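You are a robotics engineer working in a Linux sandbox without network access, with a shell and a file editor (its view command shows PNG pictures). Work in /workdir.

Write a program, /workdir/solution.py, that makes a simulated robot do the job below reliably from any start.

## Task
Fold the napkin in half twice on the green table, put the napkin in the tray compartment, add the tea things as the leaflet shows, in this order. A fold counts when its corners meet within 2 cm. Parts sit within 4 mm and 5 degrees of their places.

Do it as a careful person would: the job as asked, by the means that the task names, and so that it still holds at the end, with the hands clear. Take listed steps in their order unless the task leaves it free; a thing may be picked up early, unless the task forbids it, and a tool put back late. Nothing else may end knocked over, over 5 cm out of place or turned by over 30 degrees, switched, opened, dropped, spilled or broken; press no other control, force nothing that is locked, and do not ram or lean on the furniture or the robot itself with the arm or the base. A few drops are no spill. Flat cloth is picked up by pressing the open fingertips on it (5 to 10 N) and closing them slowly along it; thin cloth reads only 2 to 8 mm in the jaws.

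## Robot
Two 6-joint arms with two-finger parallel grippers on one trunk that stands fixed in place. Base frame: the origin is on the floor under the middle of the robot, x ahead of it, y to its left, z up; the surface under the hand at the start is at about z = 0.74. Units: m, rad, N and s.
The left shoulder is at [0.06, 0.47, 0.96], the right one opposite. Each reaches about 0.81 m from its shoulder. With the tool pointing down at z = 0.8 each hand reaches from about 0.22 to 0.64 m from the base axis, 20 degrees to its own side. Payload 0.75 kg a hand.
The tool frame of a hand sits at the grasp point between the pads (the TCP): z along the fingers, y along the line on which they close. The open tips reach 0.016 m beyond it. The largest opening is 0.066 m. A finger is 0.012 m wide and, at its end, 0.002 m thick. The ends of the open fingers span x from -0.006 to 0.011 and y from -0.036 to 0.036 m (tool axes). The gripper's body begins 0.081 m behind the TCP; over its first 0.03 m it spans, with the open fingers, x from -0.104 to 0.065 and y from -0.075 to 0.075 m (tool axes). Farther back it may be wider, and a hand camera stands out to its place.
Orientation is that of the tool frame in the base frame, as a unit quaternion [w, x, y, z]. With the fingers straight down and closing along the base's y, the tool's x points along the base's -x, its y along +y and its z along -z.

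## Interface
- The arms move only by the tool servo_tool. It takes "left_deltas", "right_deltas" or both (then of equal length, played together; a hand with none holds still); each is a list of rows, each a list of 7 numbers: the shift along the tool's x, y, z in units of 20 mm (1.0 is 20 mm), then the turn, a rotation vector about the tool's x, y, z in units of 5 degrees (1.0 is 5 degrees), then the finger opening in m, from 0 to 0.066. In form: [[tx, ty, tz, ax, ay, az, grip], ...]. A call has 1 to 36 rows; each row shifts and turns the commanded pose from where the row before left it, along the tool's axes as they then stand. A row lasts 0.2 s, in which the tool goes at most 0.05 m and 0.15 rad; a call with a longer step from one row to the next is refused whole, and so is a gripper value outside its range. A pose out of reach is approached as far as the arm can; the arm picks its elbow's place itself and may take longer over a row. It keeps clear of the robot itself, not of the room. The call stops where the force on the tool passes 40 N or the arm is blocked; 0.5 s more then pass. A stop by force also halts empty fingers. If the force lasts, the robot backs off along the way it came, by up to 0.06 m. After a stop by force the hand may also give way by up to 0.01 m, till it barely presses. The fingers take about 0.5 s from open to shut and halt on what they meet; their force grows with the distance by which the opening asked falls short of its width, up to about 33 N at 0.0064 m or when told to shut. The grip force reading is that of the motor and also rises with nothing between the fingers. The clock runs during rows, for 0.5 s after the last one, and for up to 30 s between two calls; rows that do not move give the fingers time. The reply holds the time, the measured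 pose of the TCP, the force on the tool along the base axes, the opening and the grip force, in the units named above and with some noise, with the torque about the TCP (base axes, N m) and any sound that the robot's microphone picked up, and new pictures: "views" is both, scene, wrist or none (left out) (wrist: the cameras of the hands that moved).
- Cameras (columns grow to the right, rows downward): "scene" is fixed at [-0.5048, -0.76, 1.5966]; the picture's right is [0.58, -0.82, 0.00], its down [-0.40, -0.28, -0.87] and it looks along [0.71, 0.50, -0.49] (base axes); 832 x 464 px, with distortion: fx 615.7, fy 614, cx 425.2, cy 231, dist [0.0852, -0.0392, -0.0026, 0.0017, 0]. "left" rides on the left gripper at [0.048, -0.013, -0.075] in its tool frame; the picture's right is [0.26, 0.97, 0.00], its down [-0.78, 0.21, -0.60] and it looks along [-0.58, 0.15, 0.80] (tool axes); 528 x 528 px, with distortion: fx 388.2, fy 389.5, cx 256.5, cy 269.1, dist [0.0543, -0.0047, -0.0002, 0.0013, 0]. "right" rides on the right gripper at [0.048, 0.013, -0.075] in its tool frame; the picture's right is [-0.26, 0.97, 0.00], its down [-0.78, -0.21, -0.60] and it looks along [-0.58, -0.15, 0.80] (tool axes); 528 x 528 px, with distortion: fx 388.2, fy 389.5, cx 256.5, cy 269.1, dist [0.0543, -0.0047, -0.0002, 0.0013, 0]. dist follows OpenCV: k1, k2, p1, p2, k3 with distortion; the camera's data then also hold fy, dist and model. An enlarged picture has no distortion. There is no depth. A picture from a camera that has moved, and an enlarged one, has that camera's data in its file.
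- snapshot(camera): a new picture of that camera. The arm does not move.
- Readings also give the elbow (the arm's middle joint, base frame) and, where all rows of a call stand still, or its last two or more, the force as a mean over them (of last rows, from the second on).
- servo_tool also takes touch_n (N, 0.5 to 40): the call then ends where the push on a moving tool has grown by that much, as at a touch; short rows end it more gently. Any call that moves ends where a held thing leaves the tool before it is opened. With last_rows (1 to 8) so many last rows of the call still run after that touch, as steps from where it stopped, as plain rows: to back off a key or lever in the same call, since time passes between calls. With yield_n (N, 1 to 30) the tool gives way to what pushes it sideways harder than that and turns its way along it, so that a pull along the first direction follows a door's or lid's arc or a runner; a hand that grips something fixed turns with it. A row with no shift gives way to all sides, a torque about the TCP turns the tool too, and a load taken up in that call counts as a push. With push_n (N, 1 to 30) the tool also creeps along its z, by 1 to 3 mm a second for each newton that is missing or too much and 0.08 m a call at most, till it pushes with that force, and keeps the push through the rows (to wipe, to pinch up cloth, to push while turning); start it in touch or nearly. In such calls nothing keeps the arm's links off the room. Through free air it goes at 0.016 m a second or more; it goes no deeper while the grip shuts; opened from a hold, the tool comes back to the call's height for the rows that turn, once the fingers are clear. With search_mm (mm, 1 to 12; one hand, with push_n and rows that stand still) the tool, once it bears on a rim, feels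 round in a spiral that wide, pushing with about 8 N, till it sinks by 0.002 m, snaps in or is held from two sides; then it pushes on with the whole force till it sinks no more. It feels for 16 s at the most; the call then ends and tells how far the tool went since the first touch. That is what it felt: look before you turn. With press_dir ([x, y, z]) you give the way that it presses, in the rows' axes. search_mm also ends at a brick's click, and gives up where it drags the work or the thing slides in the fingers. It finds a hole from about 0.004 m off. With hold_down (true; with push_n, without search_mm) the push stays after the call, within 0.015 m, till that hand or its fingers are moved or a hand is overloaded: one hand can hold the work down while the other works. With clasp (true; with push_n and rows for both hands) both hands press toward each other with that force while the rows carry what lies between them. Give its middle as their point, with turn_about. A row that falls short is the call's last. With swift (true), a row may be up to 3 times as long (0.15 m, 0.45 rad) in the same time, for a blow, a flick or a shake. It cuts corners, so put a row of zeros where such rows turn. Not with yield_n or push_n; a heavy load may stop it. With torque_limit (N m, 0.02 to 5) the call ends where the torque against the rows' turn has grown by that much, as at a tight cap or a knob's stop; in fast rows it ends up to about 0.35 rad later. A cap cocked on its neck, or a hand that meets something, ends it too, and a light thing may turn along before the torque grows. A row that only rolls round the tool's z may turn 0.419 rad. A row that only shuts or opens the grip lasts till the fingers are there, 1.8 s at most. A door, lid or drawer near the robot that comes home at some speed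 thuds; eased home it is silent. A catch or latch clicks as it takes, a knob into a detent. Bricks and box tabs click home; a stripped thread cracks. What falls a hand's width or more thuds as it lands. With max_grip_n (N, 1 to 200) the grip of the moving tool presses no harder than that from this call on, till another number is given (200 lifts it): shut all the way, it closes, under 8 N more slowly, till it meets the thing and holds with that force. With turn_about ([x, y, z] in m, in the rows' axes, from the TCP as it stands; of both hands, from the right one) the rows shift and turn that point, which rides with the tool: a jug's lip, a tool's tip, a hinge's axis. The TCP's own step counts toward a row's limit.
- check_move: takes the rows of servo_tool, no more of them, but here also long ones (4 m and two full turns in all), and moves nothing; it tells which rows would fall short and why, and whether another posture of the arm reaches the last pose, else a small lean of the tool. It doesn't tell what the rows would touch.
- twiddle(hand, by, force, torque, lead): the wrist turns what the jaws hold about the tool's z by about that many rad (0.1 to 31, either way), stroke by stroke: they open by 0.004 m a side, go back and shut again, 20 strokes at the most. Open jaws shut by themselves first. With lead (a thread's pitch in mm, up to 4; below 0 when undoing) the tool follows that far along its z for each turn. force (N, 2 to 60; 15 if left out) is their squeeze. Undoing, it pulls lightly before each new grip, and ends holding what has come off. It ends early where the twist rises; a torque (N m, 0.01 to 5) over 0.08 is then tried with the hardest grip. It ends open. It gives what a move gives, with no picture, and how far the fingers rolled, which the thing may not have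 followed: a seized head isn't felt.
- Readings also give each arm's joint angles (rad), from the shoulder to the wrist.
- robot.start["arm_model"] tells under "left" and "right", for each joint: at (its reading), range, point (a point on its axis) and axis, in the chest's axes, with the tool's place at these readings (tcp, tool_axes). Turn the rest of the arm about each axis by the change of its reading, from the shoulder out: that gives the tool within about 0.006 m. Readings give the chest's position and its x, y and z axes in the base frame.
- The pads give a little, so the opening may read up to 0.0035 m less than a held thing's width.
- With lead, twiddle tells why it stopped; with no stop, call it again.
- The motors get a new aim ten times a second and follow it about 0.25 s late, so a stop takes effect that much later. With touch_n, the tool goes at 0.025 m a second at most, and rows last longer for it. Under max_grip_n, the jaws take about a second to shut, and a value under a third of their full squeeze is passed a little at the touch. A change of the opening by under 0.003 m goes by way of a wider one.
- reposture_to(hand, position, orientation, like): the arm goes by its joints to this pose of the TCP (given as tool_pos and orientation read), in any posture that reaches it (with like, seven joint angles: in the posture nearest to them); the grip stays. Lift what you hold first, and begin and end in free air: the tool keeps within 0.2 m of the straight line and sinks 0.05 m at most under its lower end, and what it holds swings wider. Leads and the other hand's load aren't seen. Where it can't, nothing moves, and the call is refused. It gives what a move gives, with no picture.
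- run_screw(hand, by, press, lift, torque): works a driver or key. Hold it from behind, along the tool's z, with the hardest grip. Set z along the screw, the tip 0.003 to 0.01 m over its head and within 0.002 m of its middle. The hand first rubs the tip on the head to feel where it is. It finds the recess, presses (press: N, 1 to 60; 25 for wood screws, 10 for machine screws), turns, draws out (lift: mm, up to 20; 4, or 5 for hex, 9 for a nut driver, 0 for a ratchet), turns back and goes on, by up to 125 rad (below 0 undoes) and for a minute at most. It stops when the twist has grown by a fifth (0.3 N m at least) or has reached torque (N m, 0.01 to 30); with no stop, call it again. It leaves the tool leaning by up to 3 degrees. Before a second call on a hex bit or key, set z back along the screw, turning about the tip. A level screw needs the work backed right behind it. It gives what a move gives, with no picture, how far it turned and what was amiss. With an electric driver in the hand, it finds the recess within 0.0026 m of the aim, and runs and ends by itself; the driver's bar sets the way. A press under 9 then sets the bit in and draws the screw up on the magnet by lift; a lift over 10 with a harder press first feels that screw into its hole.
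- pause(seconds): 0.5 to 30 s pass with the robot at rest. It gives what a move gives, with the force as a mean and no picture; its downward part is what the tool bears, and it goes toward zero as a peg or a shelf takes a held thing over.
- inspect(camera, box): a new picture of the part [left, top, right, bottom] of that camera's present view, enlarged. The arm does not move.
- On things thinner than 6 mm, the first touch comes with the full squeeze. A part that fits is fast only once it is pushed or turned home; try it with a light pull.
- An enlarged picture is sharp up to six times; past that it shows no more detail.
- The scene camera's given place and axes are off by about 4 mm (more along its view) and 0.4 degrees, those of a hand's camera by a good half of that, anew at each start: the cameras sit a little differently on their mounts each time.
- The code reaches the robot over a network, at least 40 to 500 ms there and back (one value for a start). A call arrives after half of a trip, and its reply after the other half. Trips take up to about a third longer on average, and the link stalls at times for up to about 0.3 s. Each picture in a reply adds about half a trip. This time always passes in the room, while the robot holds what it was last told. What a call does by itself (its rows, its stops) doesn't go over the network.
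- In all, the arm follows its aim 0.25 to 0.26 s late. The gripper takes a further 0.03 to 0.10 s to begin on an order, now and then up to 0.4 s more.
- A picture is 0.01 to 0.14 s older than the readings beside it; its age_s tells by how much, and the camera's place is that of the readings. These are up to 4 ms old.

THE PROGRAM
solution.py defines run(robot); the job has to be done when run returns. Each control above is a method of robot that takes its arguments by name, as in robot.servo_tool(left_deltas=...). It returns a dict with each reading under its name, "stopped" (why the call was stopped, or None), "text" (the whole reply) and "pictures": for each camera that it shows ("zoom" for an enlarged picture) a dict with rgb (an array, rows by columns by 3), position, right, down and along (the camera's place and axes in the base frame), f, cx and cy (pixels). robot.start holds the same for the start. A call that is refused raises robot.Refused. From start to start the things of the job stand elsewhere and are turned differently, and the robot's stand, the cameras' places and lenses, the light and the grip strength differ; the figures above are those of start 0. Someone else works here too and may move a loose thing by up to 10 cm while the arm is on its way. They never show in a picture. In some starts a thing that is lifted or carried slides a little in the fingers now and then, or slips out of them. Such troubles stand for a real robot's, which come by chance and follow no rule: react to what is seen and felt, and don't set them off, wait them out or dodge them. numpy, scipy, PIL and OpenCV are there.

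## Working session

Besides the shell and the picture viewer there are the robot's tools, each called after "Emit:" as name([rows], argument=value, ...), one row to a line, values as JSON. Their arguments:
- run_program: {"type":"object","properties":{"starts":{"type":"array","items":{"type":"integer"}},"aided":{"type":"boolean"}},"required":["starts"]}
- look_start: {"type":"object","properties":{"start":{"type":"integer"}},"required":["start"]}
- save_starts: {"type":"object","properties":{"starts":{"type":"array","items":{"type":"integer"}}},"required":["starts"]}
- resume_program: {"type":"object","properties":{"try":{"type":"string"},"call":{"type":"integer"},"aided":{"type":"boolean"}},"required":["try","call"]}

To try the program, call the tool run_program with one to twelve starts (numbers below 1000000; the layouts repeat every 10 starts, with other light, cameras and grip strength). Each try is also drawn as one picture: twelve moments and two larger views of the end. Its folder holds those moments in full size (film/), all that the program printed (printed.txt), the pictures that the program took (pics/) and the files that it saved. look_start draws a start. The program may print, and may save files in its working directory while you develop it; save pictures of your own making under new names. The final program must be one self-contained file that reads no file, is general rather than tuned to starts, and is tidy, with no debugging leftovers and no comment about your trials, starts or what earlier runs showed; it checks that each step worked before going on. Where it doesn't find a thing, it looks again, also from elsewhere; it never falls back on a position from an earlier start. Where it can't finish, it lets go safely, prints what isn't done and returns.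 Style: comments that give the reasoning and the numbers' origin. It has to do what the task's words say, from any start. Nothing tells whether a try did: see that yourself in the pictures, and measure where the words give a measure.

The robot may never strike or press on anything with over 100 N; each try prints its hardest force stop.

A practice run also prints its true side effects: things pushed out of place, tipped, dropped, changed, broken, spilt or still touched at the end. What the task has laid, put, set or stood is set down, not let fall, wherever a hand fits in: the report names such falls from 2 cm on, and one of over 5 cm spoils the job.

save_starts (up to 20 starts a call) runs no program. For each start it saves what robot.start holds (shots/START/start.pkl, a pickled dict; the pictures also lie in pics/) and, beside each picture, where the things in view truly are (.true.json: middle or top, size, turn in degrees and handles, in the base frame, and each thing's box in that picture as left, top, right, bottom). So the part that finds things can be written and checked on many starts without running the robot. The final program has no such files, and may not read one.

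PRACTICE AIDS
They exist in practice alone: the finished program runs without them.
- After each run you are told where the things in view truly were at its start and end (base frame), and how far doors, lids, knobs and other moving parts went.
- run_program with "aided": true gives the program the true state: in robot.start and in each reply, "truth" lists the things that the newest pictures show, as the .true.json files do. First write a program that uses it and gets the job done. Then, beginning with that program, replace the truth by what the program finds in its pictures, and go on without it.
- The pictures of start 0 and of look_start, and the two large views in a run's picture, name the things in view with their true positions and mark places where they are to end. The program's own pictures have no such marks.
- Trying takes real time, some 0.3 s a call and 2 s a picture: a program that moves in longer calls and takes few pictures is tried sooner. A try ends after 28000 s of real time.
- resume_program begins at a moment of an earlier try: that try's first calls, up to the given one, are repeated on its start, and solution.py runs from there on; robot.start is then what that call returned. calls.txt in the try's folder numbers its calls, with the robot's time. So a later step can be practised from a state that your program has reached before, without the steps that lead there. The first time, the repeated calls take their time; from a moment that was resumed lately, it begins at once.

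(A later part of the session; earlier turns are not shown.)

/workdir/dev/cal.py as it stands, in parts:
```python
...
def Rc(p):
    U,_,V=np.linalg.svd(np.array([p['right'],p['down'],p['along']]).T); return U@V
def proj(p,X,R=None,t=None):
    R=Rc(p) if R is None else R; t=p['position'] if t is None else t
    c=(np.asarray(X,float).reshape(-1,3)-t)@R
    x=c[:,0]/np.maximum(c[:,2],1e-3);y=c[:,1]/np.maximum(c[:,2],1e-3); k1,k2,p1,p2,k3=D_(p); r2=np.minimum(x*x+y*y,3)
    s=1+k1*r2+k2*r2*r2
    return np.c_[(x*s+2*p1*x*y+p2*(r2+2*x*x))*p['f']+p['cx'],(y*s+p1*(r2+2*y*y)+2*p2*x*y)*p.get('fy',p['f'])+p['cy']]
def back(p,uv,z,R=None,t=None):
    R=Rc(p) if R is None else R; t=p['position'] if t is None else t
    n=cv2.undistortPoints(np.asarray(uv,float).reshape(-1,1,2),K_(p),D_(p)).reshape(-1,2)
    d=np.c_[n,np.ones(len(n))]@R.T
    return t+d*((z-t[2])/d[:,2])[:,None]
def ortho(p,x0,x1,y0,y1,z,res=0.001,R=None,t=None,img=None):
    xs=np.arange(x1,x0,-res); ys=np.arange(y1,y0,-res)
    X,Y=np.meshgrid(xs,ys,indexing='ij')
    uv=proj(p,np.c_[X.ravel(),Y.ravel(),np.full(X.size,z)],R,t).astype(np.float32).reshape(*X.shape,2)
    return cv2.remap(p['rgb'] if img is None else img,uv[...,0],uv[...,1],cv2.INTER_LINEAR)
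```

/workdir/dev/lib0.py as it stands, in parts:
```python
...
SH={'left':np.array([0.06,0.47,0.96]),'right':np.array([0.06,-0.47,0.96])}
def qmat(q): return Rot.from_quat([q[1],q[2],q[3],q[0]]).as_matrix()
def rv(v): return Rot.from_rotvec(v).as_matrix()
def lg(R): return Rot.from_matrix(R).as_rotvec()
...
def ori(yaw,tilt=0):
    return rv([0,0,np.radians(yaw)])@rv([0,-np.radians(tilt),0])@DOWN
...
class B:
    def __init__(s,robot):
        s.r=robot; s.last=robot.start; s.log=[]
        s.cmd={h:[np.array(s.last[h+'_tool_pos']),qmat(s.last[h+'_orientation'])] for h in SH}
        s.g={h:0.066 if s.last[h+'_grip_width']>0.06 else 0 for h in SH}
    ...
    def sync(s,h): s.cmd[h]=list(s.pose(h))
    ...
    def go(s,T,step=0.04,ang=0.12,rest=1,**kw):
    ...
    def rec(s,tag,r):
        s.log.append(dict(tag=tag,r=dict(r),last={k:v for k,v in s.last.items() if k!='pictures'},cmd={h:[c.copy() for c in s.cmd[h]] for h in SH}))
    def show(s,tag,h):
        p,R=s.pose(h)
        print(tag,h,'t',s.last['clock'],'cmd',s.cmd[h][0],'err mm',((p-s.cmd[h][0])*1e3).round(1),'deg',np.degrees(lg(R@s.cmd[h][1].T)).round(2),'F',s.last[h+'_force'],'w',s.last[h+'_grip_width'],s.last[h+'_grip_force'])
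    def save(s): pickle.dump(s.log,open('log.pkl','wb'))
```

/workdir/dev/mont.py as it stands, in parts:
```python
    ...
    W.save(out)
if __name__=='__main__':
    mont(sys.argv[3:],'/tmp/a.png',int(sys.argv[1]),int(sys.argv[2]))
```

View /tmp/a.png

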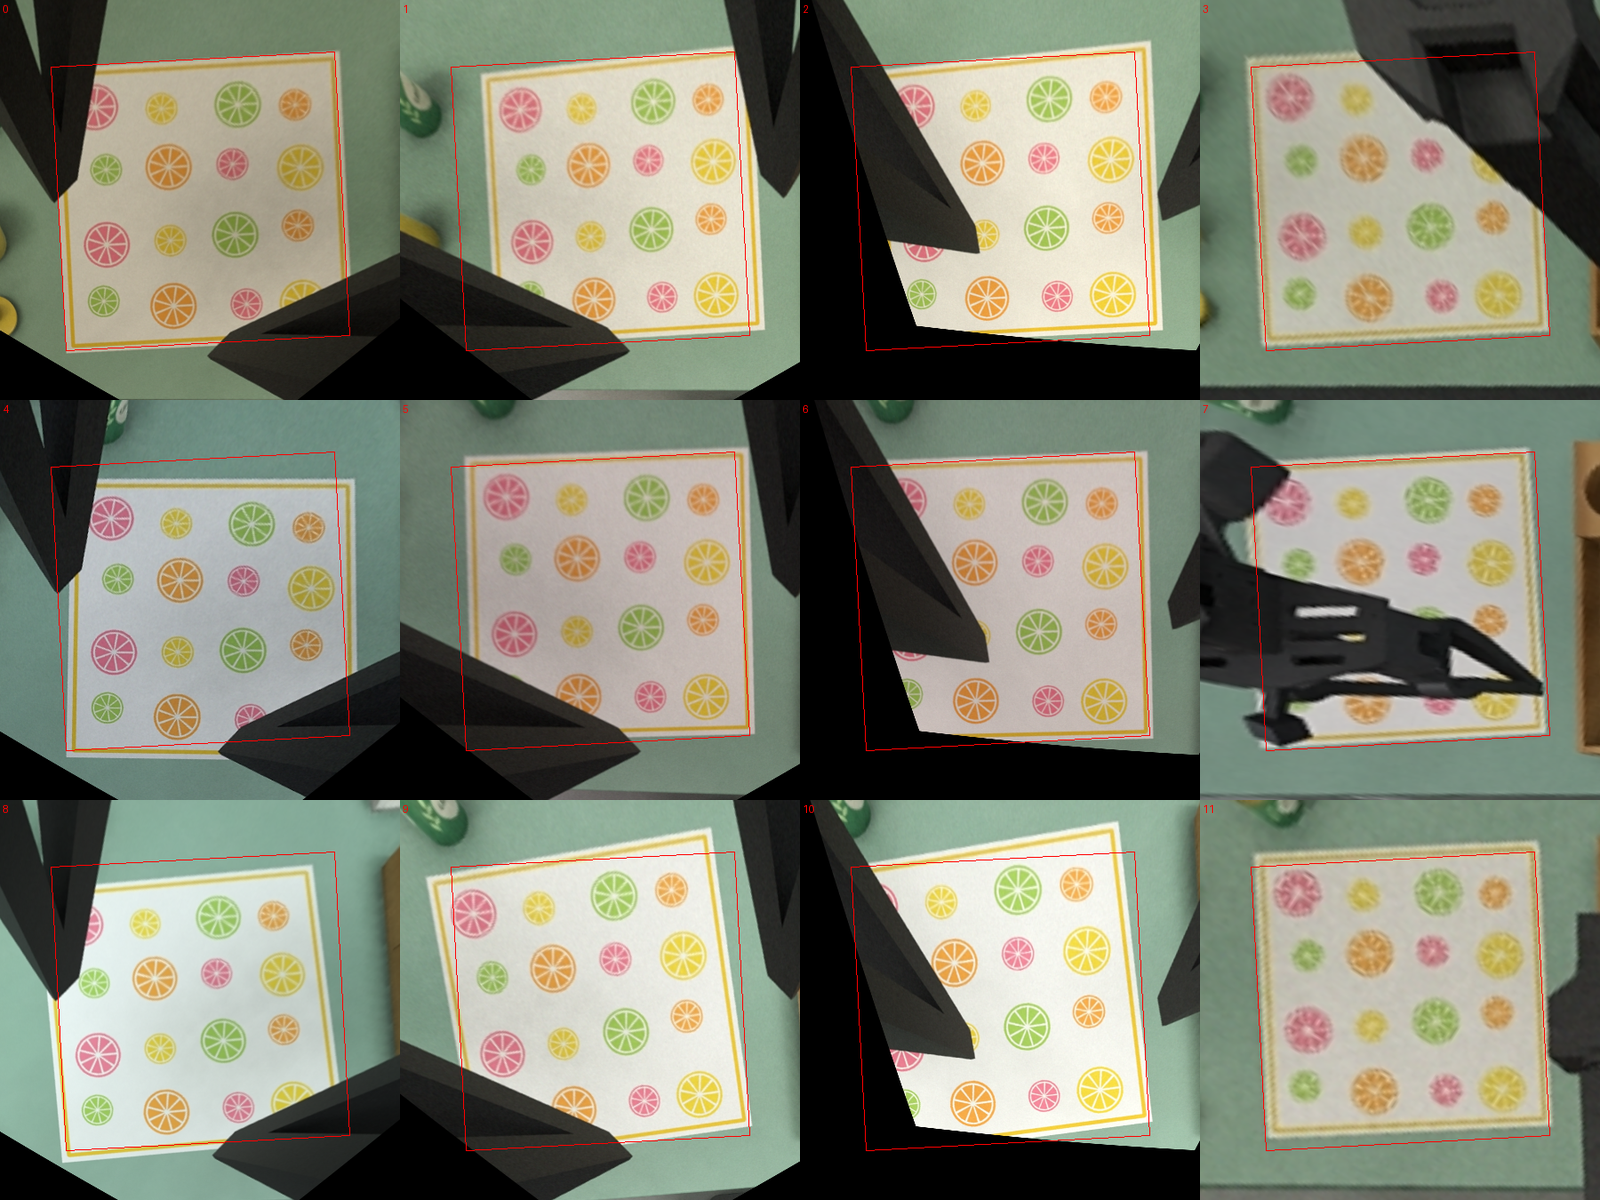

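```bash
cd /workdir; cat > dev/truepose.py <<'E'
from cal import *
from scipy.ndimage import map_coordinates
from scipy.spatial import cKDTree
def blobs(p,R,t,cen=(0.474,0.04)):
    res=0.0005; x1,y1=cen[0]+0.23,cen[1]+0.23
    o=ortho(p,x1-.46,x1,y1-.46,y1,0.7405,res,R,t).astype(np.float32)
    o=cv2.GaussianBlur(o,(0,0),1.0)
    v=o.max(2); g=o.min(2); w=np.median(o[g>np.percentile(g[g>0],85)],0)
    o=o/w; v=o.max(2); s=(v-o.min(2))/(v+1e-3)
    m=((s>0.2)|(v<0.45)).astype(np.uint8)
    m=cv2.morphologyEx(m,cv2.MORPH_CLOSE,cv2.getStructuringElement(cv2.MORPH_ELLIPSE,(9,9)))
    out=[]
    n,lab,st,_=cv2.connectedComponentsWithStats(m)
    for i in range(1,n):
        if not 2000<st[i,4]<12000: continue
        c=cv2.findContours((lab==i).astype(np.uint8),cv2.RETR_EXTERNAL,cv2.CHAIN_APPROX_NONE)[0][0]
        h=cv2.convexHull(c); M=cv2.moments(h)
        if M['m00']/(np.pi*cv2.minEnclosingCircle(h)[1]**2)<0.8: continue
        out.append([x1-M['m01']/M['m00']*res,y1-M['m10']/M['m00']*res,0.7405,np.sqrt(M['m00']/np.pi)*res])
    return np.array(out).reshape(-1,4)
def pnp(p,X,uv,R,t):
    f=lambda x:(proj(p,X,rv(x[:3])@R,t+x[3:])-uv).ravel()
    s=least_squares(f,np.zeros(6),loss='soft_l1',f_scale=0.5,x_scale=0.01)
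    return rv(s.x[:3])@R,t+s.x[3:],np.sqrt(np.mean(s.fun**2))
def solve(p,M,R=None,t=None):
    if R is None: R,t=Rc(p),p['position']
    for it in range(3):
        b=blobs(p,R,t)
        if len(b)<5: return None
        best=None
        for a in b:
            for m in M:
                d=m[:2]-a[:2]
                if np.linalg.norm(d)>0.045: continue
                D,I=cKDTree(M[:,[0,1,3]]).query(np.c_[b[:,:2]+d,b[:,3]]); sc=np.minimum(D,0.025).sum()
                if best is None or sc<best[0]: best=(sc,D,I)
        _,D,I=best; k=D<0.03
        R,t,e=pnp(p,M[I[k],:3],proj(p,b[k,:3],R,t),R,t)
    return R,t,e,I[k],b[k]
def edgepose(p):
    R,t=Rc(p),p['position']
    a=np.radians(3); Q=np.array([[np.cos(a),-np.sin(a)],[np.sin(a),np.cos(a)]])
    C=np.c_[np.array([[-1,-1],[1,-1],[1,1],[-1,1]])*0.16@Q.T+[0.474,0.04],np.full(4,0.7405)]
    g=cv2.GaussianBlur(p['rgb'][...,0].astype(np.float32),(0,0),0.7)
    for W in (0.04,0.01,0.003,0.003):
        UV=[];N=[];P0=[]
        for i in range(4):
            A,B_=C[i],C[(i+1)%4]; d=(B_-A)/0.32; n=np.array([d[1],-d[0],0])
            for s in np.linspace(0.05,0.95,40):
                o=np.linspace(-W,W,161); P=A+(B_-A)*s+o[:,None]*n; uv=proj(p,P,R,t)
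                v=map_coordinates(g,uv.T[::-1],order=3)
                if v.min()<55: continue
                dv=-np.gradient(v); j=dv.argmax()
                if v[:j+1].max()-v[j:].min()<40: continue
                UV.append(uv[j]);N.append(n);P0.append(A)
        f=lambda x:((back(p,UV,0.7405,rv(x[:3])@R,t+x[3:])-P0)*N).sum(1)*1e3
        s=least_squares(f,np.zeros(6),loss='cauchy',f_scale=W*100,x_scale=0.01); R,t=rv(s.x[:3])@R,t+s.x[3:]
    return R,t,np.median(abs(s.fun))
if __name__=='__main__':
    Ls=[pickle.load(open(f'runs/003_start{s}/log.pkl','rb')) for s in range(3)]
    allb=[]
    for L in Ls:
        for i,c in ((1,'left'),(13,'right'),(11,'left'),(23,'right')):
            p=L[i]['r']['pictures'][c]; R,t,e=edgepose(p); b=blobs(p,R,t); allb+=list(b)
    allb=np.array(allb); M=[]
    while len(allb):
        k=np.linalg.norm(allb[:,:2]-allb[0,:2],axis=1)<0.01
        if k.sum()>2: M.append(np.median(allb[k],0))
        allb=allb[~k]
    M=np.array(M); print(len(M)); np.save('dev/M.npy',M)
    out=[]
    for s,L in enumerate(Ls):
        for l in L:
            h=l['tag']
            if h not in SH: continue
            p=l['r']['pictures'][h]; r=solve(p,M)
            if r is None: continue
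            R,t,e,I,b=r
            tp,tR=np.array(l['r'][h+'_tool_pos']),qmat(l['r'][h+'_orientation'])
            dR=R@Rc(p).T; tcp=t+dR@(tp-p['position'])
            q=np.array(l['r'][h+'_joint angles'])
            print(s,h[0],len(I),'%.2f'%e,'dtcp',((tcp-tp)*1e3).round(1),'tool',(tR.T@(tcp-tp)*1e3).round(1),'rot base',np.degrees(lg(dR)).round(2),'tool',np.degrees(tR.T@lg(dR)).round(2))
            out.append(dict(s=s,h=h,q=q,R=R,t=t,R0=Rc(p),t0=p['position'],tp=tp,tR=tR,n=len(I),e=e))
    pickle.dump(out,open('dev/tp.pkl','wb'))
E
python3 dev/truepose.py
```

```text
16
0 l 13 0.04 dtcp [ 3.3 -1.5 -1.3] tool [-3.4  1.2  1.3] rot base [0.45 0.02 0.14] tool [-0.31  0.33 -0.14]
0 l 11 0.05 dtcp [ 3.3 -1.2 -0.9] tool [-3.2  1.5  1. ] rot base [0.43 0.05 0.1 ] tool [-0.27  0.35 -0.09]
0 l 13 0.06 dtcp [ 4.4  0.1 -0.8] tool [-4.3  0.8  0.8] rot base [0.56 0.16 0.12] tool [-0.52  0.26 -0.12]
0 l 7 0.06 dtcp [ 3.1 -1.5 -1.2] tool [-3.2  1.1  1.2] rot base [0.43 0.06 0.12] tool [-0.26  0.35 -0.12]
0 l 11 0.06 dtcp [-0.3 -3.1 -0.9] tool [-3.1 -0.2  0.8] rot base [0.18 0.08 0.13] tool [ 0.09  0.18 -0.13]
0 l 11 0.05 dtcp [-2.5 -2.2 -0.6] tool [-3.3 -0.5  0.6] rot base [0.05 0.2  0.16] tool [ 0.18 -0.09 -0.16]
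0 l 7 0.08 dtcp [ 2.6 -1.3 -0.2] tool [-2.6  0.9  1.1] rot base [0.29 0.16 0.14] tool [-0.13  0.32 -0.1 ]
0 l 11 0.06 dtcp [ 3.1 -1.9 -1.8] tool [-3.9  0.8  0.8] rot base [0.41 0.08 0.06] tool [-0.21  0.35 -0.12]
0 l 11 0.07 dtcp [ 4.7  2.5 -1.1] tool [-5.2  0.8  1.2] rot base [0.6  0.21 0.12] tool [-0.63 -0.01 -0.12]
0 l 14 0.04 dtcp [ 3.3 -2.  -0.9] tool [-3.7  0.9  0.9] rot base [0.46 0.05 0.13] tool [-0.28  0.36 -0.13]
0 l 14 0.04 dtcp [ 2.8 -1.8 -1.1] tool [-3.1  1.   1.3] rot base [0.39 0.07 0.14] tool [-0.21  0.34 -0.12]
0 l 13 0.04 dtcp [ 3.1 -1.4 -1.1] tool [-3.2  1.2  1.1] rot base [0.44 0.06 0.12] tool [-0.27  0.35 -0.12]
0 r 14 0.04 dtcp [-3.9  2.8  2.8] tool [ 0.8  4.7 -2.8] rot base [3.01 0.68 0.25] tool [-2.63 -1.63 -0.22]
0 r 14 0.06 dtcp [-3.5  3.3  3. ] tool [ 0.1  4.9 -3. ] rot base [ 2.87  0.5  -0.31] tool [-2.39 -1.66  0.35]
0 r 11 0.07 dtcp [-4.3  3.   3.7] tool [ 3.7  3.7 -3.8] rot base [2.94 0.69 0.38] tool [-3.02  0.17 -0.35]
0 r 7 0.08 dtcp [-2.7  2.9  3.4] tool [-0.2  3.9 -3.4] rot base [ 2.92  0.26 -0.05] tool [-2.26 -1.87  0.09]
0 r 12 0.06 dtcp [-0.9  2.7  2.1] tool [-2.7  0.9 -2.1] rot base [ 2.89 -0.24  0.16] tool [ 0.22 -2.89 -0.24]
0 r 11 0.05 dtcp [-0.5  3.1  2.3] tool [-2.7 -1.6 -2.3] rot base [ 2.71 -0.43  0.4 ] tool [ 2.06 -1.81 -0.41]
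0 r 8 0.07 dtcp [-1.3  0.7  4.6] tool [-1.   1.4 -4.5] rot base [ 2.5  -0.32 -0.56] tool [-1.28 -1.99  1.02]
0 r 11 0.04 dtcp [-2.4  2.8  1.3] tool [ 0.   3.7 -1.4] rot base [3.16 0.42 0.3 ] tool [-2.37 -1.94 -0.93]
0 r 8 0.06 dtcp [-5.6  3.8  4.2] tool [ 6.5  1.6 -4.2] rot base [2.83 0.98 0.23] tool [-2.32  1.89 -0.22]
0 r 14 0.05 dtcp [-3.7  2.9  2.8] tool [ 0.6  4.6 -2.9] rot base [3.01 0.72 0.18] tool [-2.64 -1.61 -0.19]
0 r 14 0.05 dtcp [-3.3  2.9  2.7] tool [-0.3  4.4 -2.7] rot base [ 2.84  0.2  -0.2 ] tool [-1.96 -2.05  0.35]
0 r 14 0.05 dtcp [-3.7  2.8  2.4] tool [ 0.6  4.6 -2.4] rot base [3.02 0.61 0.29] tool [-2.57 -1.7  -0.24]
1 l 13 0.04 dtcp [ 2.7 -3.5 -4.7] tool [-4.3 -0.6  4.7] rot base [ 0.87 -1.78  3.93] tool [-1.9  -0.66 -3.92]
1 l 12 0.05 dtcp [ 2.2 -3.4 -4.4] tool [-3.9 -0.8  4.4] rot base [ 0.71 -1.54  3.34] tool [-1.63 -0.59 -3.32]
1 l 13 0.08 dtcp [ 2.3 -3.  -4.4] tool [-2.7 -2.6  4.5] rot base [ 0.83 -1.81  4.  ] tool [-1.15 -1.63 -3.99]
1 l 7 0.06 dtcp [ 1.5 -3.6 -4.9] tool [-3.6 -1.5  4.9] rot base [ 0.96 -1.62  3.6 ] tool [-1.87 -0.47 -3.58]
1 l 12 0.06 dtcp [ 0.3 -3.3 -4.4] tool [-3.4  0.4  4.3] rot base [ 1.63 -1.55  3.86] tool [-1.49  1.5  -3.94]
1 l 11 0.04 dtcp [-1.1 -3.3 -4.4] tool [-3.2  1.3  4.4] rot base [ 1.6  -1.32  4.13] tool [ 0.    2.06 -4.14]
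1 l 7 0.04 dtcp [ 0.6 -5.1 -3.4] tool [-2.8 -3.2  4.5] rot base [-0.08 -0.38  2.86] tool [-1.12 -0.32 -2.65]
1 l 11 0.07 dtcp [ 1.5 -2.4 -5.3] tool [-4.  -0.6  4.5] rot base [ 2.01 -2.48  3.9 ] tool [-2.09 -0.32 -4.58]
1 l 10 0.08 dtcp [ 2.1 -2.  -4.8] tool [-1.3 -2.6  4.8] rot base [ 0.54 -1.89  3.87] tool [ 0.14 -1.95 -3.88]
1 l 13 0.04 dtcp [ 2.6 -3.6 -4.6] tool [-4.5 -0.7  4.5] rot base [ 0.92 -1.83  3.88] tool [-1.89 -0.63 -3.91]
1 l 13 0.03 dtcp [ 2.9 -2.9 -3.8] tool [-3.8  0.4  4.1] rot base [ 0.77 -1.33  3.47] tool [-1.76 -0.25 -3.34]
1 l 13 0.04 dtcp [ 3.  -3.5 -4.1] tool [-4.6 -0.4  4.2] rot base [ 0.87 -1.7   3.94] tool [-1.85 -0.58 -3.92]
1 r 14 0.05 dtcp [-0.7  2.4 -0.9] tool [-1.2  2.2  0.9] rot base [0.55 0.23 1.72] tool [-0.56 -0.22 -1.72]
1 r 14 0.06 dtcp [-0.6  1.7 -0.8] tool [-0.8  1.6  0.8] rot base [0.52 0.11 1.56] tool [-0.47 -0.28 -1.55]
1 r 10 0.07 dtcp [ 0.6  1.5 -1.1] tool [-0.9  1.3  1.1] rot base [0.63 0.1  1.76] tool [-0.64 -0.01 -1.76]
1 r 7 0.08 dtcp [-0.3  1.6 -0.5] tool [-0.9  1.3  0.5] rot base [0.63 0.15 1.66] tool [-0.58 -0.33 -1.65]
1 r 13 0.04 dtcp [-1.9  1.7 -0.8] tool [-1.7  1.9  0.9] rot base [0.62 0.14 1.72] tool [-0.12 -0.56 -1.75]
1 r 12 0.06 dtcp [-2.3  0.4 -0.2] tool [-1.7  1.5  0.2] rot base [ 0.49 -0.06  1.83] tool [ 0.34 -0.35 -1.83]
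1 r 8 0.05 dtcp [-0.1  0.9  0.6] tool [-0.7  0.6 -0.3] rot base [ 0.12 -0.51  1.51] tool [-0.22 -0.43 -1.52]
1 r 10 0.05 dtcp [-0.3  2.5 -1.4] tool [-1.9  2.   1. ] rot base [0.97 0.47 1.68] tool [-0.55 -0.35 -1.89]
1 r 8 0.06 dtcp [ 1.2  0.8 -1.8] tool [-0.8  1.2  1.8] rot base [ 0.51 -0.01  1.76] tool [-0.48  0.17 -1.76]
1 r 14 0.04 dtcp [-0.7  2.7 -0.8] tool [-1.4  2.5  0.8] rot base [0.59 0.25 1.75] tool [-0.57 -0.25 -1.76]
1 r 14 0.05 dtcp [-0.8  2.5 -0.3] tool [-1.4  2.2  0.4] rot base [0.49 0.   1.64] tool [-0.44 -0.37 -1.61]
1 r 14 0.05 dtcp [-0.9  2.4 -1.2] tool [-1.   2.3  1.2] rot base [0.66 0.12 1.79] tool [-0.57 -0.38 -1.78]
2 l 13 0.06 dtcp [ 2.9 -4.4  0.1] tool [-5.2 -1.1 -0.1] rot base [ 0.08 -1.99 -2.18] tool [-1.45 -1.37  2.18]
2 l 12 0.05 dtcp [ 1.9 -5.5  0.2] tool [-5.2 -2.6 -0.1] rot base [-0.02 -1.89 -2.8 ] tool [-1.27 -1.37  2.82]
2 l 12 0.08 dtcp [ 2.  -3.9  0.1] tool [-2.6 -3.4 -0.1] rot base [ 0.13 -2.14 -2.12] tool [-0.48 -2.09  2.11]
2 l 6 0.06 dtcp [ 1.3 -5.4 -0.6] tool [-4.7 -2.9  0.7] rot base [ 0.25 -1.97 -2.55] tool [-1.54 -1.23  2.57]
2 l 11 0.05 dtcp [ 0.2 -5.3 -1. ] tool [-5.4  0.2  0.8] rot base [ 0.54 -1.67 -2.24] tool [-1.71  0.6   2.18]
2 l 11 0.08 dtcp [-2.5 -5.3 -0.7] tool [-5.7  1.5  0.7] rot base [ 0.77 -1.46 -2.03] tool [-0.62  1.52  2.03]
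2 l 7 0.06 dtcp [-0.  -6.6  1. ] tool [-4.7 -4.7  0.5] rot base [ 0.5  -2.1  -2.91] tool [-0.82 -1.14  3.34]
2 l 10 0.05 dtcp [ 2.1 -4.3 -1.8] tool [-4.8 -1.5  0.6] rot base [ 0.23 -1.76 -2.1 ] tool [-1.89 -1.08  1.67]
2 l 11 0.06 dtcp [ 0.9 -3.1 -0.5] tool [ 0.2 -3.2  0.5] rot base [ 0.06 -2.06 -2.27] tool [ 0.66 -1.96  2.27]
2 l 13 0.04 dtcp [ 2.6 -4.9  0.1] tool [-5.3 -1.7 -0.3] rot base [ 0.1  -2.   -2.24] tool [-1.52 -1.37  2.2 ]
2 l 15 0.06 dtcp [ 2.9 -4.4 -0.1] tool [-5.3 -0.6  0.5] rot base [ 0.3  -1.96 -2.64] tool [-1.49 -1.03  2.76]
2 l 13 0.04 dtcp [ 2.9 -4.5  0.1] tool [-5.2 -1.1 -0.1] rot base [ 0.05 -2.   -2.2 ] tool [-1.44 -1.39  2.2 ]
2 r 14 0.04 dtcp [ 1.2 -2.2 -0.8] tool [ 0.7 -2.4  0.8] rot base [ 1.59  2.67 -4.71] tool [-2.96  0.77  4.74]
2 r 13 0.06 dtcp [ 1.9 -2.8 -0.7] tool [ 0.7 -3.3  0.7] rot base [ 1.44  2.4  -5.71] tool [-2.62  0.67  5.75]
2 r 10 0.07 dtcp [ 1.8 -4.8 -0.3] tool [-1.  -5.1  0.3] rot base [ 1.46  2.7  -4.46] tool [-1.87  2.38  4.49]
2 r 8 0.08 dtcp [ 3.  -2.8 -0.3] tool [-0.2 -4.1  0.3] rot base [ 1.86  2.38 -5.2 ] tool [-2.93  0.36  5.23]
2 r 12 0.05 dtcp [ 1.6  0.4 -0.9] tool [-0.4 -1.6  0.8] rot base [ 2.38  2.02 -4.8 ] tool [-2.07 -2.5   4.71]
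2 r 11 0.04 dtcp [ 0.6  1.  -0.5] tool [-0.4 -1.1  0.5] rot base [ 2.63  1.95 -4.33] tool [ 0.21 -3.24  4.35]
2 r 7 0.05 dtcp [ 4.9 -4.8 -0.1] tool [ 0.  -6.9  0. ] rot base [ 2.45  2.7  -5.89] tool [-1.53  0.14  6.76]
2 r 10 0.05 dtcp [ 1.8 -2.2 -0.7] tool [ 0.1 -2.8  0.8] rot base [ 1.37  1.77 -4.37] tool [-3.25  0.26  3.67]
2 r 8 0.07 dtcp [ 1.1 -6.  -0.3] tool [-3.  -5.3  0.3] rot base [ 0.99  2.84 -4.69] tool [0.05 3.01 4.7 ]
2 r 14 0.04 dtcp [ 1.2 -2.2 -0.7] tool [ 0.7 -2.5  0.7] rot base [ 1.57  2.65 -4.78] tool [-3.02  0.8   4.75]
2 r 13 0.05 dtcp [ 1.  -1.  -1.2] tool [ 0.3 -1.4  1.2] rot base [ 1.96  2.49 -5.48] tool [-2.72  0.1   5.72]
2 r 14 0.05 dtcp [ 1.2 -2.3 -1. ] tool [ 0.8 -2.5  1. ] rot base [ 1.65  2.69 -4.71] tool [-3.01  0.75  4.75]
```

```bash
cd /workdir; cat > dev/fit.py <<'E'
from cal import *
AM=pickle.load(open('shots/0/start.pkl','rb'))['arm_model']
def fk(h,q):
    m=AM[h]; R=np.eye(3); t=np.array([0,0,0.96]); A=[];P=[]
    for i in (0,1,3,4,5,6):
        a=np.array(m['axis'][i]); a/=np.linalg.norm(a); p=np.array(m['point'][i])
        A.append(R@a);P.append(R@p+t)
        Q=rv(a*(q[i]-m['at'][i])); t=t+R@(p-Q@p); R=R@Q
    return R@np.array(m['tcp'])+t,R@np.array(m['tool_axes']).T,np.array(A),np.array(P)
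if __name__=='__main__':
  D=pickle.load(open('dev/tp.pkl','rb'))
  for s in range(3):
    for h in SH:
        d=[x for x in D if x['s']==s and x['h']==h]
        for name in ('plain','decoupled','comp','comp+','comp+g'):
            rows=[];y=[];fe=[]
            for x in d:
                p,R,A,P=fk(h,x['q']); Jp=np.cross(A,p-P).T; Jw=A.T; fe.append(p-x['tp'])
                dR=x['R']@x['R0'].T; tcp=x['t']+dR@(x['tp']-x['t0'])
                y.append(np.r_[(tcp-x['tp']),lg(dR)*0.3])
                Z=lambda n:np.zeros((3,n))
                cam=np.block([[R,Z(3)],[Z(3),R*0.3]])
                C=Jw[:,3:]-Jw[:,:3]@np.linalg.solve(Jp[:,:3],Jp[:,3:])
                J=np.r_[Jp,Jw*0.3]
                if name=='plain': M=np.c_[J,cam]
                if name=='decoupled': M=np.c_[np.block([[Z(6),Jp],[Jw*0.3,Z(6)]]),cam]
                if name=='comp': M=np.c_[np.r_[Z(3),C*0.3],cam]
                if name=='comp+': M=np.c_[np.r_[Z(3),C*0.3],J,cam]
                if name=='comp+g': M=np.c_[np.r_[Z(3),C*0.3],J,(J*Jp[2])[:,1:5],cam]
                rows.append(M)
            M=np.vstack(rows); y=np.concatenate(y)
            w=np.linalg.solve(M.T@M+1e-4*np.eye(M.shape[1]),M.T@y); e=(M@w-y).reshape(-1,6)
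            print(s,h,name,'pos %.2f mm rot %.3f deg'%(e[:,:3].std()*1e3,np.degrees(e[:,3:].std()/0.3)),(w*1e3).round(1) if name.startswith('comp') else '')
        print('fk err',np.abs(fe).max())
E
python3 dev/fit.py
```

```text
0 left plain pos 0.29 mm rot 0.025 deg 
0 left decoupled pos 0.22 mm rot 0.018 deg 
0 left comp pos 0.49 mm rot 0.040 deg [-0.4 10.   1.3 -3.5  0.8  1.  -3.6 -1.2 -1.1]
0 left comp+ pos 0.24 mm rot 0.030 deg [ 2.4  5.   0.3 -0.7  0.2  2.6 -2.8  0.6  0.1 -4.2  0.1  0.2 -3.6 -1.  -0.1]
0 left comp+g pos 0.23 mm rot 0.031 deg [ 2.3  3.6  0.3 -0.7  2.4  0.1 -2.7  1.6  0.1  2.8 -5.7  1.3  0.8 -4.2  0.1  0.  -3.6 -1.  -0.1]
fk err 0.000979315220969279
0 right plain pos 0.97 mm rot 0.072 deg 
0 right decoupled pos 0.59 mm rot 0.050 deg 
0 right comp pos 1.85 mm rot 0.196 deg [ 36.9 -52.3 -11.3   0.4   3.1  -2.9  -2.7   2.1 -13.1]
0 right comp+ pos 0.64 mm rot 0.087 deg [  3.4 -25.3  -4.7  -4.3  -7.8   7.4  33.5 -17.3  -5.2   1.4  -0.2  -1.4  -3.    0.8  -5.2]
0 right comp+g pos 0.63 mm rot 0.087 deg [  3.4 -28.9  -4.7  -4.3  -2.9  14.4  33.5 -15.   -5.2   5.7  31.4   1.7  -8.    1.5  -0.2  -1.8  -2.9   0.7  -5.2]
fk err 0.0008746175157287595
1 left plain pos 0.25 mm rot 0.048 deg 
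1 left decoupled pos 0.21 mm rot 0.028 deg 
1 left comp pos 0.90 mm rot 0.107 deg [-34.1 -10.2  43.9  -3.5  -0.9   4.5  -0.8   1.1 -44.6]
1 left comp+ pos 0.22 mm rot 0.050 deg [ -5.   -0.7  29.5  12.6   3.1   0.4 -29.3 -10.   29.7  -2.1  -0.8   3.   -0.7   0.7 -29.7]
1 left comp+g pos 0.19 mm rot 0.049 deg [ -5.   -6.7  29.5  12.6  12.   -4.4 -29.2  -6.3  29.7  11.3  -5.2  -9.3  10.7  -2.   -0.8   2.3  -0.8   0.7 -29.7]
fk err 0.0007059267508834344
1 right plain pos 0.38 mm rot 0.046 deg 
1 right decoupled pos 0.29 mm rot 0.042 deg 
1 right comp pos 0.48 mm rot 0.063 deg [  6.8  -8.1 -17.2  -1.2   1.7   0.8  -2.   -0.7 -16.9]
1 right comp+ pos 0.32 mm rot 0.054 deg [ -5.6  -4.  -11.5  -3.9  -1.7   6.6  12.4  -7.6 -10.8  -1.4   1.3  -0.3  -2.1  -0.9 -10.8]
1 right comp+g pos 0.31 mm rot 0.053 deg [ -5.6  -5.8 -11.5  -3.9   1.3   7.2  12.4  -7.  -10.8   3.7   4.3  -1.9  12.3  -1.4   1.3  -0.7  -2.1  -0.9 -10.8]
fk err 0.000539603406487843
2 left plain pos 0.44 mm rot 0.038 deg 
2 left decoupled pos 0.31 mm rot 0.030 deg 
2 left comp pos 1.29 mm rot 0.119 deg [-28.5 -23.2 -11.4  -4.5  -1.8   0.3  -0.6  -3.4  10.8]
2 left comp+ pos 0.34 mm rot 0.047 deg [  2.   -8.8  -6.3  16.2   1.5  -1.5 -30.6  -9.8  -6.3  -2.7  -0.6   0.1  -0.6  -4.    6.3]
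2 left comp+g pos 0.33 mm rot 0.045 deg [  2.  -12.9  -6.3  16.3   7.6  -3.4 -30.6  -7.5  -6.3   7.6   0.7  -2.1  10.9  -2.6  -0.6  -0.5  -0.7  -4.    6.3]
fk err 0.0005488759793349507
2 right plain pos 0.26 mm rot 0.037 deg 
2 right decoupled pos 0.18 mm rot 0.025 deg 
2 right comp pos 1.10 mm rot 0.143 deg [54.5  9.1 27.4 -0.1 -3.2  0.6  0.1 -2.4 25.4]
2 right comp+ pos 0.19 mm rot 0.042 deg [  7.2   0.5  17.8 -19.4  -4.2   5.   47.3   4.9  17.5  -1.9  -3.2   1.2   0.1  -2.   17.5]
2 right comp+g pos 0.19 mm rot 0.040 deg [  7.2   2.3  17.8 -19.4  -6.7   7.3  47.3   3.3  17.4  -3.3   3.    0.8  10.6  -1.9  -3.1   1.2   0.   -2.   17.4]
fk err 0.0008158513313003546
```

```bash
cd /workdir; cat > dev/e2.py <<'E'
def run(robot):
    b=B(robot); b.rec('start',robot.start)
    park={'left':([0.3,0.45,1.05],ori(0)),'right':([0.3,-0.45,1.05],ori(0))}
    b.go(park)
    h='right'
    for p0,R in (([0.585,-0.3,0.86],ori(15)),([0.33,-0.1,0.82],ori(50))):
        p=np.array(p0); r=b.go({h:(p,R)}); b.rec('go',r)
        r=robot.pause(seconds=2); b.last.update(r); b.rec('pause',r)
        for ax in (2,0,1):
            for d in [4]*3+[-4]*7+[4]*4:
                p=p.copy(); p[ax]+=d*1e-3*(1.5 if ax==2 else 1); r=b.go({h:(p,R)},rest=0); b.rec('xyz'[ax]+str(d),r)
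    # touch the table
    r=b.go({h:([0.33,-0.08,0.78],ori(50))}); b.rec('go',r)
    r=b.go({h:([0.33,-0.08,0.72],ori(50))},step=0.004,touch_n=5); b.rec('touch',r); print(r['text'][:300]); b.show('t',h)
    b.sync(h)
    r=b.go({h:b.cmd[h]}); b.rec('zero',r); b.show('t',h)
    r=b.go({h:b.cmd[h]},rest=8,push_n=7); b.rec('push',r); b.show('t',h); print(r['text'][:300])
    r=b.go({h:b.cmd[h]}); b.rec('zero',r); b.show('t',h)
    r=b.go({h:([0.33,-0.08,0.85],ori(50))}); b.rec('go',r); b.show('t',h)
    r=b.go({h:([0.33,-0.08,0.78],ori(50))}); b.rec('go',r); b.show('t',h)
    print(robot.check_move(right_deltas=[[-30,0,0,0,0,0,0.066]])['text'])
    b.save()
E
cat dev/lib0.py dev/e2.py > solution.py
cat > /tmp/t.py <<'E'
import sys; sys.path.insert(0,'/workdir/dev')
from fit import *
import glob
def ik(h,p,R,q):
    q=np.array(q,float)
    for i in range(20):
        pp,RR,A,P=fk(h,q); J=np.r_[np.cross(A,pp-P).T,A.T]
        q[[0,1,3,4,5,6]]+=np.linalg.solve(J,np.r_[p-pp,lg(R@RR.T)])
    return q
L=pickle.load(open(sorted(glob.glob('runs/*/log.pkl'))[-1],'rb'))
h='right'
for l in L[1:]:
    r=l['r']; q=np.array(r[h+'_joint angles']); qc=ik(h,*l['cmd'][h],q)
    print(l['tag'],*((r[h+'_tool_pos']-l['cmd'][h][0])*1e3).round(1),'|',*((q-qc)[[0,1,3,4,5,6]]*1e3).round().astype(int),'|',*(q[[0,1,3,5]]*1e3).round().astype(int),'|',*np.round(r[h+'_force']).astype(int))
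E
```

```text
(no output)
```

Emit:
run_program(starts=[0], aided=true)

```text
start 0: the program ran to its end; ended at 110 s after 97 calls; force stops 0; side effects: none; picture: runs/004_start0/film.png
truly, at the start (base frame, m): napkin middle [0.474, 0.04, 0.74], its own corners [[0.306, 0.191, 0.74], [0.323, -0.128, 0.74], [0.642, -0.111, 0.74], [0.625, 0.208, 0.74]], 100% lying open; green table top [0.614, 0.0, 0.74], turned -90.0 degrees; tray compartment top [0.418, -0.315, 0.746], turned -90.0 degrees; pink tea beaker middle [0.647, 0.395, 0.785], turned -105.0 degrees; steel tea strainer middle [0.472, 0.388, 0.773], turned -102.0 degrees; panda lid middle [0.336, 0.434, 0.759], turned -76.0 degrees; green tea caddy middle [0.578, 0.282, 0.771], turned -62.0 degrees; yellow sugar pot middle [0.427, 0.282, 0.766], turned -114.0 degrees; yellow sugar lid middle [0.343, 0.269, 0.755], turned -60.0 degrees; bamboo tea tray middle [0.466, -0.315, 0.752], turned -90.0 degrees
truly, at the end (base frame, m): napkin middle [0.474, 0.04, 0.74], its own corners [[0.305, 0.191, 0.74], [0.323, -0.128, 0.74], [0.642, -0.112, 0.74], [0.625, 0.208, 0.74]], 100% lying open; green table top [0.614, 0.0, 0.74], turned -90.0 degrees; tray compartment top [0.418, -0.315, 0.746], turned -90.0 degrees; pink tea beaker middle [0.647, 0.395, 0.785], turned -105.0 degrees; steel tea strainer middle [0.472, 0.388, 0.773], turned -102.0 degrees; panda lid middle [0.336, 0.434, 0.759], turned -76.0 degrees; green tea caddy middle [0.578, 0.282, 0.771], turned -62.0 degrees; yellow sugar pot middle [0.427, 0.282, 0.766], turned -114.0 degrees; yellow sugar lid middle [0.343, 0.269, 0.755], turned -60.0 degrees; bamboo tea tray middle [0.466, -0.315, 0.752], turned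 -90.0 degrees
STOP stopped in row 11 (right hand): the force on the tool changed by as much as was asked; the commanded pose now lies on the row's line, as far along as the tool got
clock: 101.5
left_tool_pos: [0.2997, 0.4488, 1.0498]
left_orientation: [0.002, 0.001, 1.0, -0.004]
left_force: [1.1, 0.3, 0.5]
left_torque: [0.02, 0.01, 0.0]
left_grip_width: 0.066
left_grip_force: 0.0
left_joint angles: [0.08, -0.393, 0.0, 1.998, 0.009, 1.534, 0.079]
left_elbow: [0.0001, 0.4749, 1.
t right t 101.5 cmd [ 0.33 -0.08  0.72] err mm [ 2.4  1.2 35.9] deg [ 0.3  -0.37  0.05] F [-0.8, 0.0, 0.7] w 0.066 0.1
t right t 102.7 cmd [ 0.3324 -0.0788  0.7559] err mm [-0.1 -0.1  0.1] deg [0. 0. 0.] F [1.5, 1.9, -0.4] w 0.066 0.1
t right t 105.3 cmd [ 0.3324 -0.0788  0.7559] err mm [ 2.3  3.  -0.1] deg [ 0.96 -0.69  0.  ] F [-3.3, -4.4, 12.0] w 0.066 0.0
clock: 105.3
left_tool_pos: [0.2997, 0.4488, 1.0498]
left_orientation: [0.002, 0.001, 1.0, -0.004]
left_force: [1.9, -0.5, 0.8]
left_mean force: [0.53, -0.04, 0.0]
left_torque: [0.02, 0.01, 0.0]
left_grip_width: 0.066
left_grip_force: 0.0
left_joint angles: [0.08, -0.393, 0.0, 1.998, 0.009, 1.534, 0
t right t 106.5 cmd [ 0.3324 -0.0788  0.7559] err mm [ 2.4  3.1 -0.1] deg [ 0.96 -0.69  0.  ] F [-2.8, -4.9, 10.4] w 0.066 0.1
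t right t 108.1 cmd [ 0.33 -0.08  0.85] err mm [ -3.6  -4.7 -25.2] deg [-1.71  1.23  0.05] F [-0.4, 0.2, -7.9] w 0.066 0.0
t right t 109.5 cmd [ 0.33 -0.08  0.78] err mm [ 2.   2.  -3.3] deg [ 0.66 -0.33 -0.1 ] F [1.7, 2.0, 5.0] w 0.066 0.0
right hand would fall short: row 1 (row 1: joint 2 at its end (1 is at the shoulder); short by 0.471 m and 0.0 rad; no clear posture reaches the last pose from here)
```

```bash
cd /workdir; python3 /tmp/t.py
```

```text
go -1.0 2.0 3.6 | -1 -11 7 16 -2 0 | 312 801 979 1356 | -20 -6 -1
pause -0.6 2.2 3.8 | -1 -9 4 16 -2 -2 | 312 803 976 1356 | -17 -5 -2
z4 -1.6 2.2 -1.0 | -1 -3 8 16 -6 -2 | 312 803 970 1368 | -18 -6 -2
z4 -1.0 2.3 -2.4 | -1 4 3 16 -1 -2 | 312 805 955 1388 | -16 -6 -3
z4 -1.8 1.9 -6.2 | -1 9 5 16 -4 -2 | 312 805 946 1401 | -14 -4 -4
z-4 -0.1 2.3 0.0 | -1 4 -6 16 4 -2 | 312 805 946 1393 | 10 4 3
z-4 1.1 3.0 4.5 | -1 -1 -11 16 5 -2 | 312 805 951 1379 | 6 1 5
z-4 1.5 3.0 7.1 | -1 -7 -9 16 5 -2 | 312 805 963 1363 | 4 2 5
z-4 1.9 3.1 7.2 | -1 -5 -16 16 8 -2 | 312 813 965 1351 | 4 2 5
z-4 1.8 2.9 6.5 | -1 -6 -12 16 7 -2 | 312 819 977 1335 | 0 0 4
z-4 1.4 3.0 7.3 | -1 -11 -6 16 2 -2 | 312 820 991 1316 | 3 0 5
z-4 1.0 2.6 7.5 | -1 -13 -2 16 0 -2 | 312 826 1002 1300 | 3 2 4
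z4 -0.4 2.2 0.9 | -1 -4 7 16 -8 -2 | 312 827 1004 1306 | -7 -2 0
z4 -2.9 1.5 -4.7 | -1 2 13 16 -5 -2 | 312 827 1002 1323 | -15 -5 -1
z4 -1.6 1.9 -5.7 | -1 9 2 16 -3 -2 | 312 827 983 1340 | -15 -5 -3
z4 -3.5 1.2 -11.5 | -1 15 9 16 -5 -2 | 312 827 981 1353 | -9 -2 -4
x4 -2.2 2.1 -2.5 | 0 -1 10 16 -6 -1 | 311 829 949 1368 | -17 -6 -3
x4 -1.8 2.9 3.0 | 0 -12 12 16 -6 -1 | 309 836 916 1384 | -22 -6 -1
x4 -1.4 2.4 2.8 | -2 -10 11 16 -5 0 | 305 857 878 1403 | -23 -6 -1
x-4 0.2 1.7 -1.9 | -4 9 -9 16 5 -2 | 305 857 895 1395 | 12 4 3
x-4 -1.7 -0.1 -12.4 | -6 25 -5 16 1 -4 | 305 855 934 1375 | 20 5 -1
x-4 -2.8 -0.4 -19.9 | -4 41 -9 16 2 -7 | 309 853 963 1360 | 24 7 -2
x-4 -2.5 -0.7 -17.8 | -4 39 -11 16 6 -8 | 311 834 993 1349 | 24 7 -2
x-4 -2.4 -0.2 -18.2 | -6 38 -10 16 3 -8 | 312 817 1025 1332 | 22 7 -2
x-4 -2.2 -0.7 -18.0 | -6 38 -11 16 4 -8 | 314 801 1054 1319 | 22 6 -2
x-4 -1.4 -1.0 -18.2 | -6 40 -13 16 4 -9 | 316 787 1080 1306 | 22 8 -4
x4 -3.5 0.0 -14.3 | -4 24 5 16 -3 -6 | 316 787 1070 1312 | -8 -2 -6
x4 -2.7 1.6 -7.1 | -2 8 9 16 -4 -4 | 316 787 1044 1325 | -13 -4 -2
x4 -1.5 3.0 2.0 | 1 -8 7 16 -3 -2 | 316 787 1011 1340 | -20 -7 0
x4 -1.6 3.1 3.1 | 1 -9 9 16 -4 0 | 314 803 981 1354 | -20 -7 -1
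y4 -0.3 0.6 3.4 | -4 -8 2 16 0 -6 | 316 810 963 1363 | -20 -7 -1
y4 0.1 1.1 3.8 | -4 -7 -1 16 1 -5 | 323 817 949 1370 | -21 -7 0
y4 -0.9 1.3 3.3 | -2 -10 8 16 -4 -5 | 332 820 946 1370 | -22 -8 -2
y-4 -0.6 4.8 2.9 | 3 -4 -4 16 1 2 | 330 820 946 1370 | -9 -3 1
y-4 0.1 4.4 1.6 | 3 2 -12 16 7 2 | 323 820 949 1370 | 9 3 4
y-4 -1.6 3.4 -3.9 | 1 8 -2 16 2 0 | 314 820 970 1360 | 11 4 2
y-4 -1.9 3.5 -5.7 | 1 14 -5 16 2 0 | 307 820 977 1356 | 14 5 1
y-4 -1.7 3.6 -7.3 | 3 18 -9 16 5 0 | 302 819 983 1354 | 15 5 1
y-4 -2.0 3.3 -9.7 | 1 23 -9 16 7 0 | 293 819 993 1351 | 17 5 1
y-4 -3.1 2.3 -13.6 | 1 28 -4 16 0 0 | 286 819 1007 1340 | 19 6 0
y4 -3.4 -0.7 -13.9 | -4 23 7 16 -4 -7 | 288 819 1009 1340 | -8 -2 -5
y4 -3.3 -0.2 -11.7 | -4 18 8 16 -5 -7 | 295 819 1000 1344 | -10 -3 -3
y4 -2.5 0.1 -8.7 | -4 13 8 16 -5 -7 | 302 819 990 1349 | -12 -4 -4
y4 -2.6 -0.1 -6.8 | -4 7 12 16 -5 -7 | 309 819 984 1353 | -13 -4 -3
go 1.8 -3.9 -4.5 | -8 14 -6 0 11 -8 | 932 564 1597 1000 | 8 11 -2
pause 1.5 -4.1 -4.4 | -8 12 -4 0 9 -8 | 932 562 1599 998 | 7 9 -4
z4 0.7 -4.7 -10.6 | -6 23 1 0 0 -8 | 934 562 1600 1004 | 5 5 -6
z4 -1.1 -5.7 -12.6 | -5 25 5 0 1 -6 | 935 553 1599 1021 | 0 -1 -8
z4 -1.2 -4.6 -12.5 | -5 27 1 0 3 -4 | 935 545 1590 1038 | 0 -1 -7
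z-4 0.0 -3.1 -6.0 | -3 17 -4 0 11 -4 | 937 545 1590 1031 | 2 3 -3
z-4 1.3 -0.2 0.2 | -3 4 -9 0 12 -2 | 937 543 1590 1016 | 3 3 0
z-4 2.8 1.6 5.8 | -3 -7 -11 0 11 -2 | 937 543 1592 1000 | 3 2 3
z-4 3.3 3.0 10.7 | -1 -16 -12 0 11 -2 | 939 545 1595 986 | 2 3 5
z-4 3.6 3.0 10.8 | -1 -17 -11 0 12 -2 | 939 555 1599 972 | 2 2 5
z-4 3.9 3.2 10.2 | -1 -17 -11 -2 10 -2 | 939 567 1602 955 | 2 2 5
z-4 3.8 3.3 9.7 | -1 -14 -12 -2 10 -2 | 939 581 1604 941 | 2 2 4
z4 3.1 2.2 2.9 | -1 -1 -9 -2 1 -2 | 939 583 1604 946 | 0 1 0
z4 0.9 0.1 -3.2 | -1 11 -6 -2 0 -1 | 939 583 1604 960 | 0 0 -3
z4 -0.8 -2.2 -9.0 | -1 22 -3 0 1 -1 | 939 583 1604 976 | 1 -2 -5
z4 -2.2 -3.6 -13.7 | -1 29 -1 0 -1 -1 | 939 579 1602 988 | 1 2 -7
x4 -4.8 -3.2 -11.9 | 4 23 6 0 0 6 | 937 579 1597 995 | -2 -2 -7
x4 -3.4 -2.1 -8.0 | 4 16 4 0 2 6 | 930 579 1583 1002 | -3 -4 -7
x4 -2.6 -1.4 -4.8 | 3 9 5 0 1 5 | 923 579 1571 1007 | -5 -6 -3
x-4 0.8 -0.6 -4.8 | -1 15 -10 0 7 -2 | 925 578 1569 1007 | 1 0 -3
x-4 1.2 -0.7 -6.6 | -3 22 -13 -2 9 -2 | 930 578 1578 1004 | 9 11 -3
x-4 0.4 -1.9 -9.7 | -3 28 -11 -2 9 -2 | 937 578 1592 998 | 10 13 -4
x-4 1.1 -1.9 -10.0 | -6 29 -15 -2 9 -4 | 942 572 1600 993 | 10 12 -5
x-4 1.1 -2.3 -9.8 | -4 28 -12 -2 7 -4 | 951 565 1614 986 | 10 12 -5
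x-4 0.4 -1.7 -9.7 | -2 28 -11 -2 7 -1 | 960 559 1627 981 | 9 12 -5
x-4 0.1 -1.6 -9.6 | -2 27 -12 -2 7 -2 | 967 552 1637 976 | 9 13 -4
x4 -2.9 -2.2 -9.4 | 3 21 -1 -2 2 6 | 965 552 1637 976 | 2 4 -5
x4 -3.2 -2.1 -7.7 | 3 15 6 -2 -2 6 | 958 552 1632 977 | -3 -5 -5
x4 -2.5 -1.3 -4.6 | 3 9 5 -2 -1 5 | 951 552 1620 983 | -5 -6 -4
x4 -1.5 -0.2 -1.5 | 2 2 3 -2 -1 5 | 942 552 1606 988 | -6 -8 -1
y4 0.3 -0.5 3.0 | -2 -7 3 -2 1 0 | 944 552 1590 998 | -8 -10 1
y4 1.1 -0.4 4.9 | -3 -13 6 -2 0 -2 | 948 555 1576 1004 | -7 -12 2
y4 0.9 -0.4 4.7 | -1 -13 6 -2 -1 -2 | 955 564 1559 1011 | -9 -12 0
y-4 1.2 3.6 4.6 | 2 -3 -13 -2 7 3 | 953 565 1557 1011 | 3 5 3
y-4 0.4 2.1 -0.2 | 2 6 -11 -2 7 5 | 948 565 1576 1004 | 5 8 1
y-4 -0.3 1.3 -3.9 | 2 15 -11 -2 8 5 | 942 565 1592 997 | 7 9 -1
y-4 -1.7 0.3 -7.9 | 4 23 -10 -2 8 4 | 939 564 1609 990 | 8 12 -4
y-4 -1.4 -1.3 -9.9 | 2 27 -7 -2 6 4 | 932 559 1628 981 | 10 13 -5
y-4 -1.4 -1.0 -9.6 | 2 27 -9 -2 6 3 | 927 550 1642 974 | 9 13 -5
y-4 -1.0 -0.9 -9.0 | 3 26 -11 -2 8 3 | 922 541 1656 969 | 10 13 -4
y4 -1.8 -4.3 -8.6 | -2 16 5 -2 1 -2 | 923 539 1656 969 | -1 -3 -5
y4 -0.6 -3.2 -4.9 | -3 7 6 -2 -3 -3 | 927 539 1641 972 | -4 -6 -4
y4 0.6 -2.9 -1.3 | -3 -2 8 -2 -3 -3 | 932 539 1627 979 | -5 -8 -3
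y4 0.7 -1.3 3.0 | -3 -11 6 -2 -1 -2 | 937 539 1609 988 | -6 -10 0
go 0.8 -0.8 5.3 | -2 -13 2 -2 9 -1 | 963 658 1538 944 | -7 -12 4
touch 2.4 1.2 35.9 | -2 -77 7 -3 63 -1 | 963 723 1536 876 | -1 0 1
zero -0.1 -0.1 0.1 | -1 0 2 1 -2 0 | 963 723 1536 876 | 2 2 0
push 2.3 3.0 -0.1 | -1 0 2 1 -21 2 | 963 723 1536 857 | -3 -4 12
zero 2.4 3.1 -0.1 | -1 0 0 1 -21 2 | 963 723 1534 857 | -3 -5 10
go -3.6 -4.7 -25.2 | 0 45 17 2 -24 -3 | 965 592 1510 1079 | 0 0 -8
go 2.0 2.0 -3.3 | -2 8 -2 2 -19 -1 | 963 679 1534 916 | 2 2 5
```

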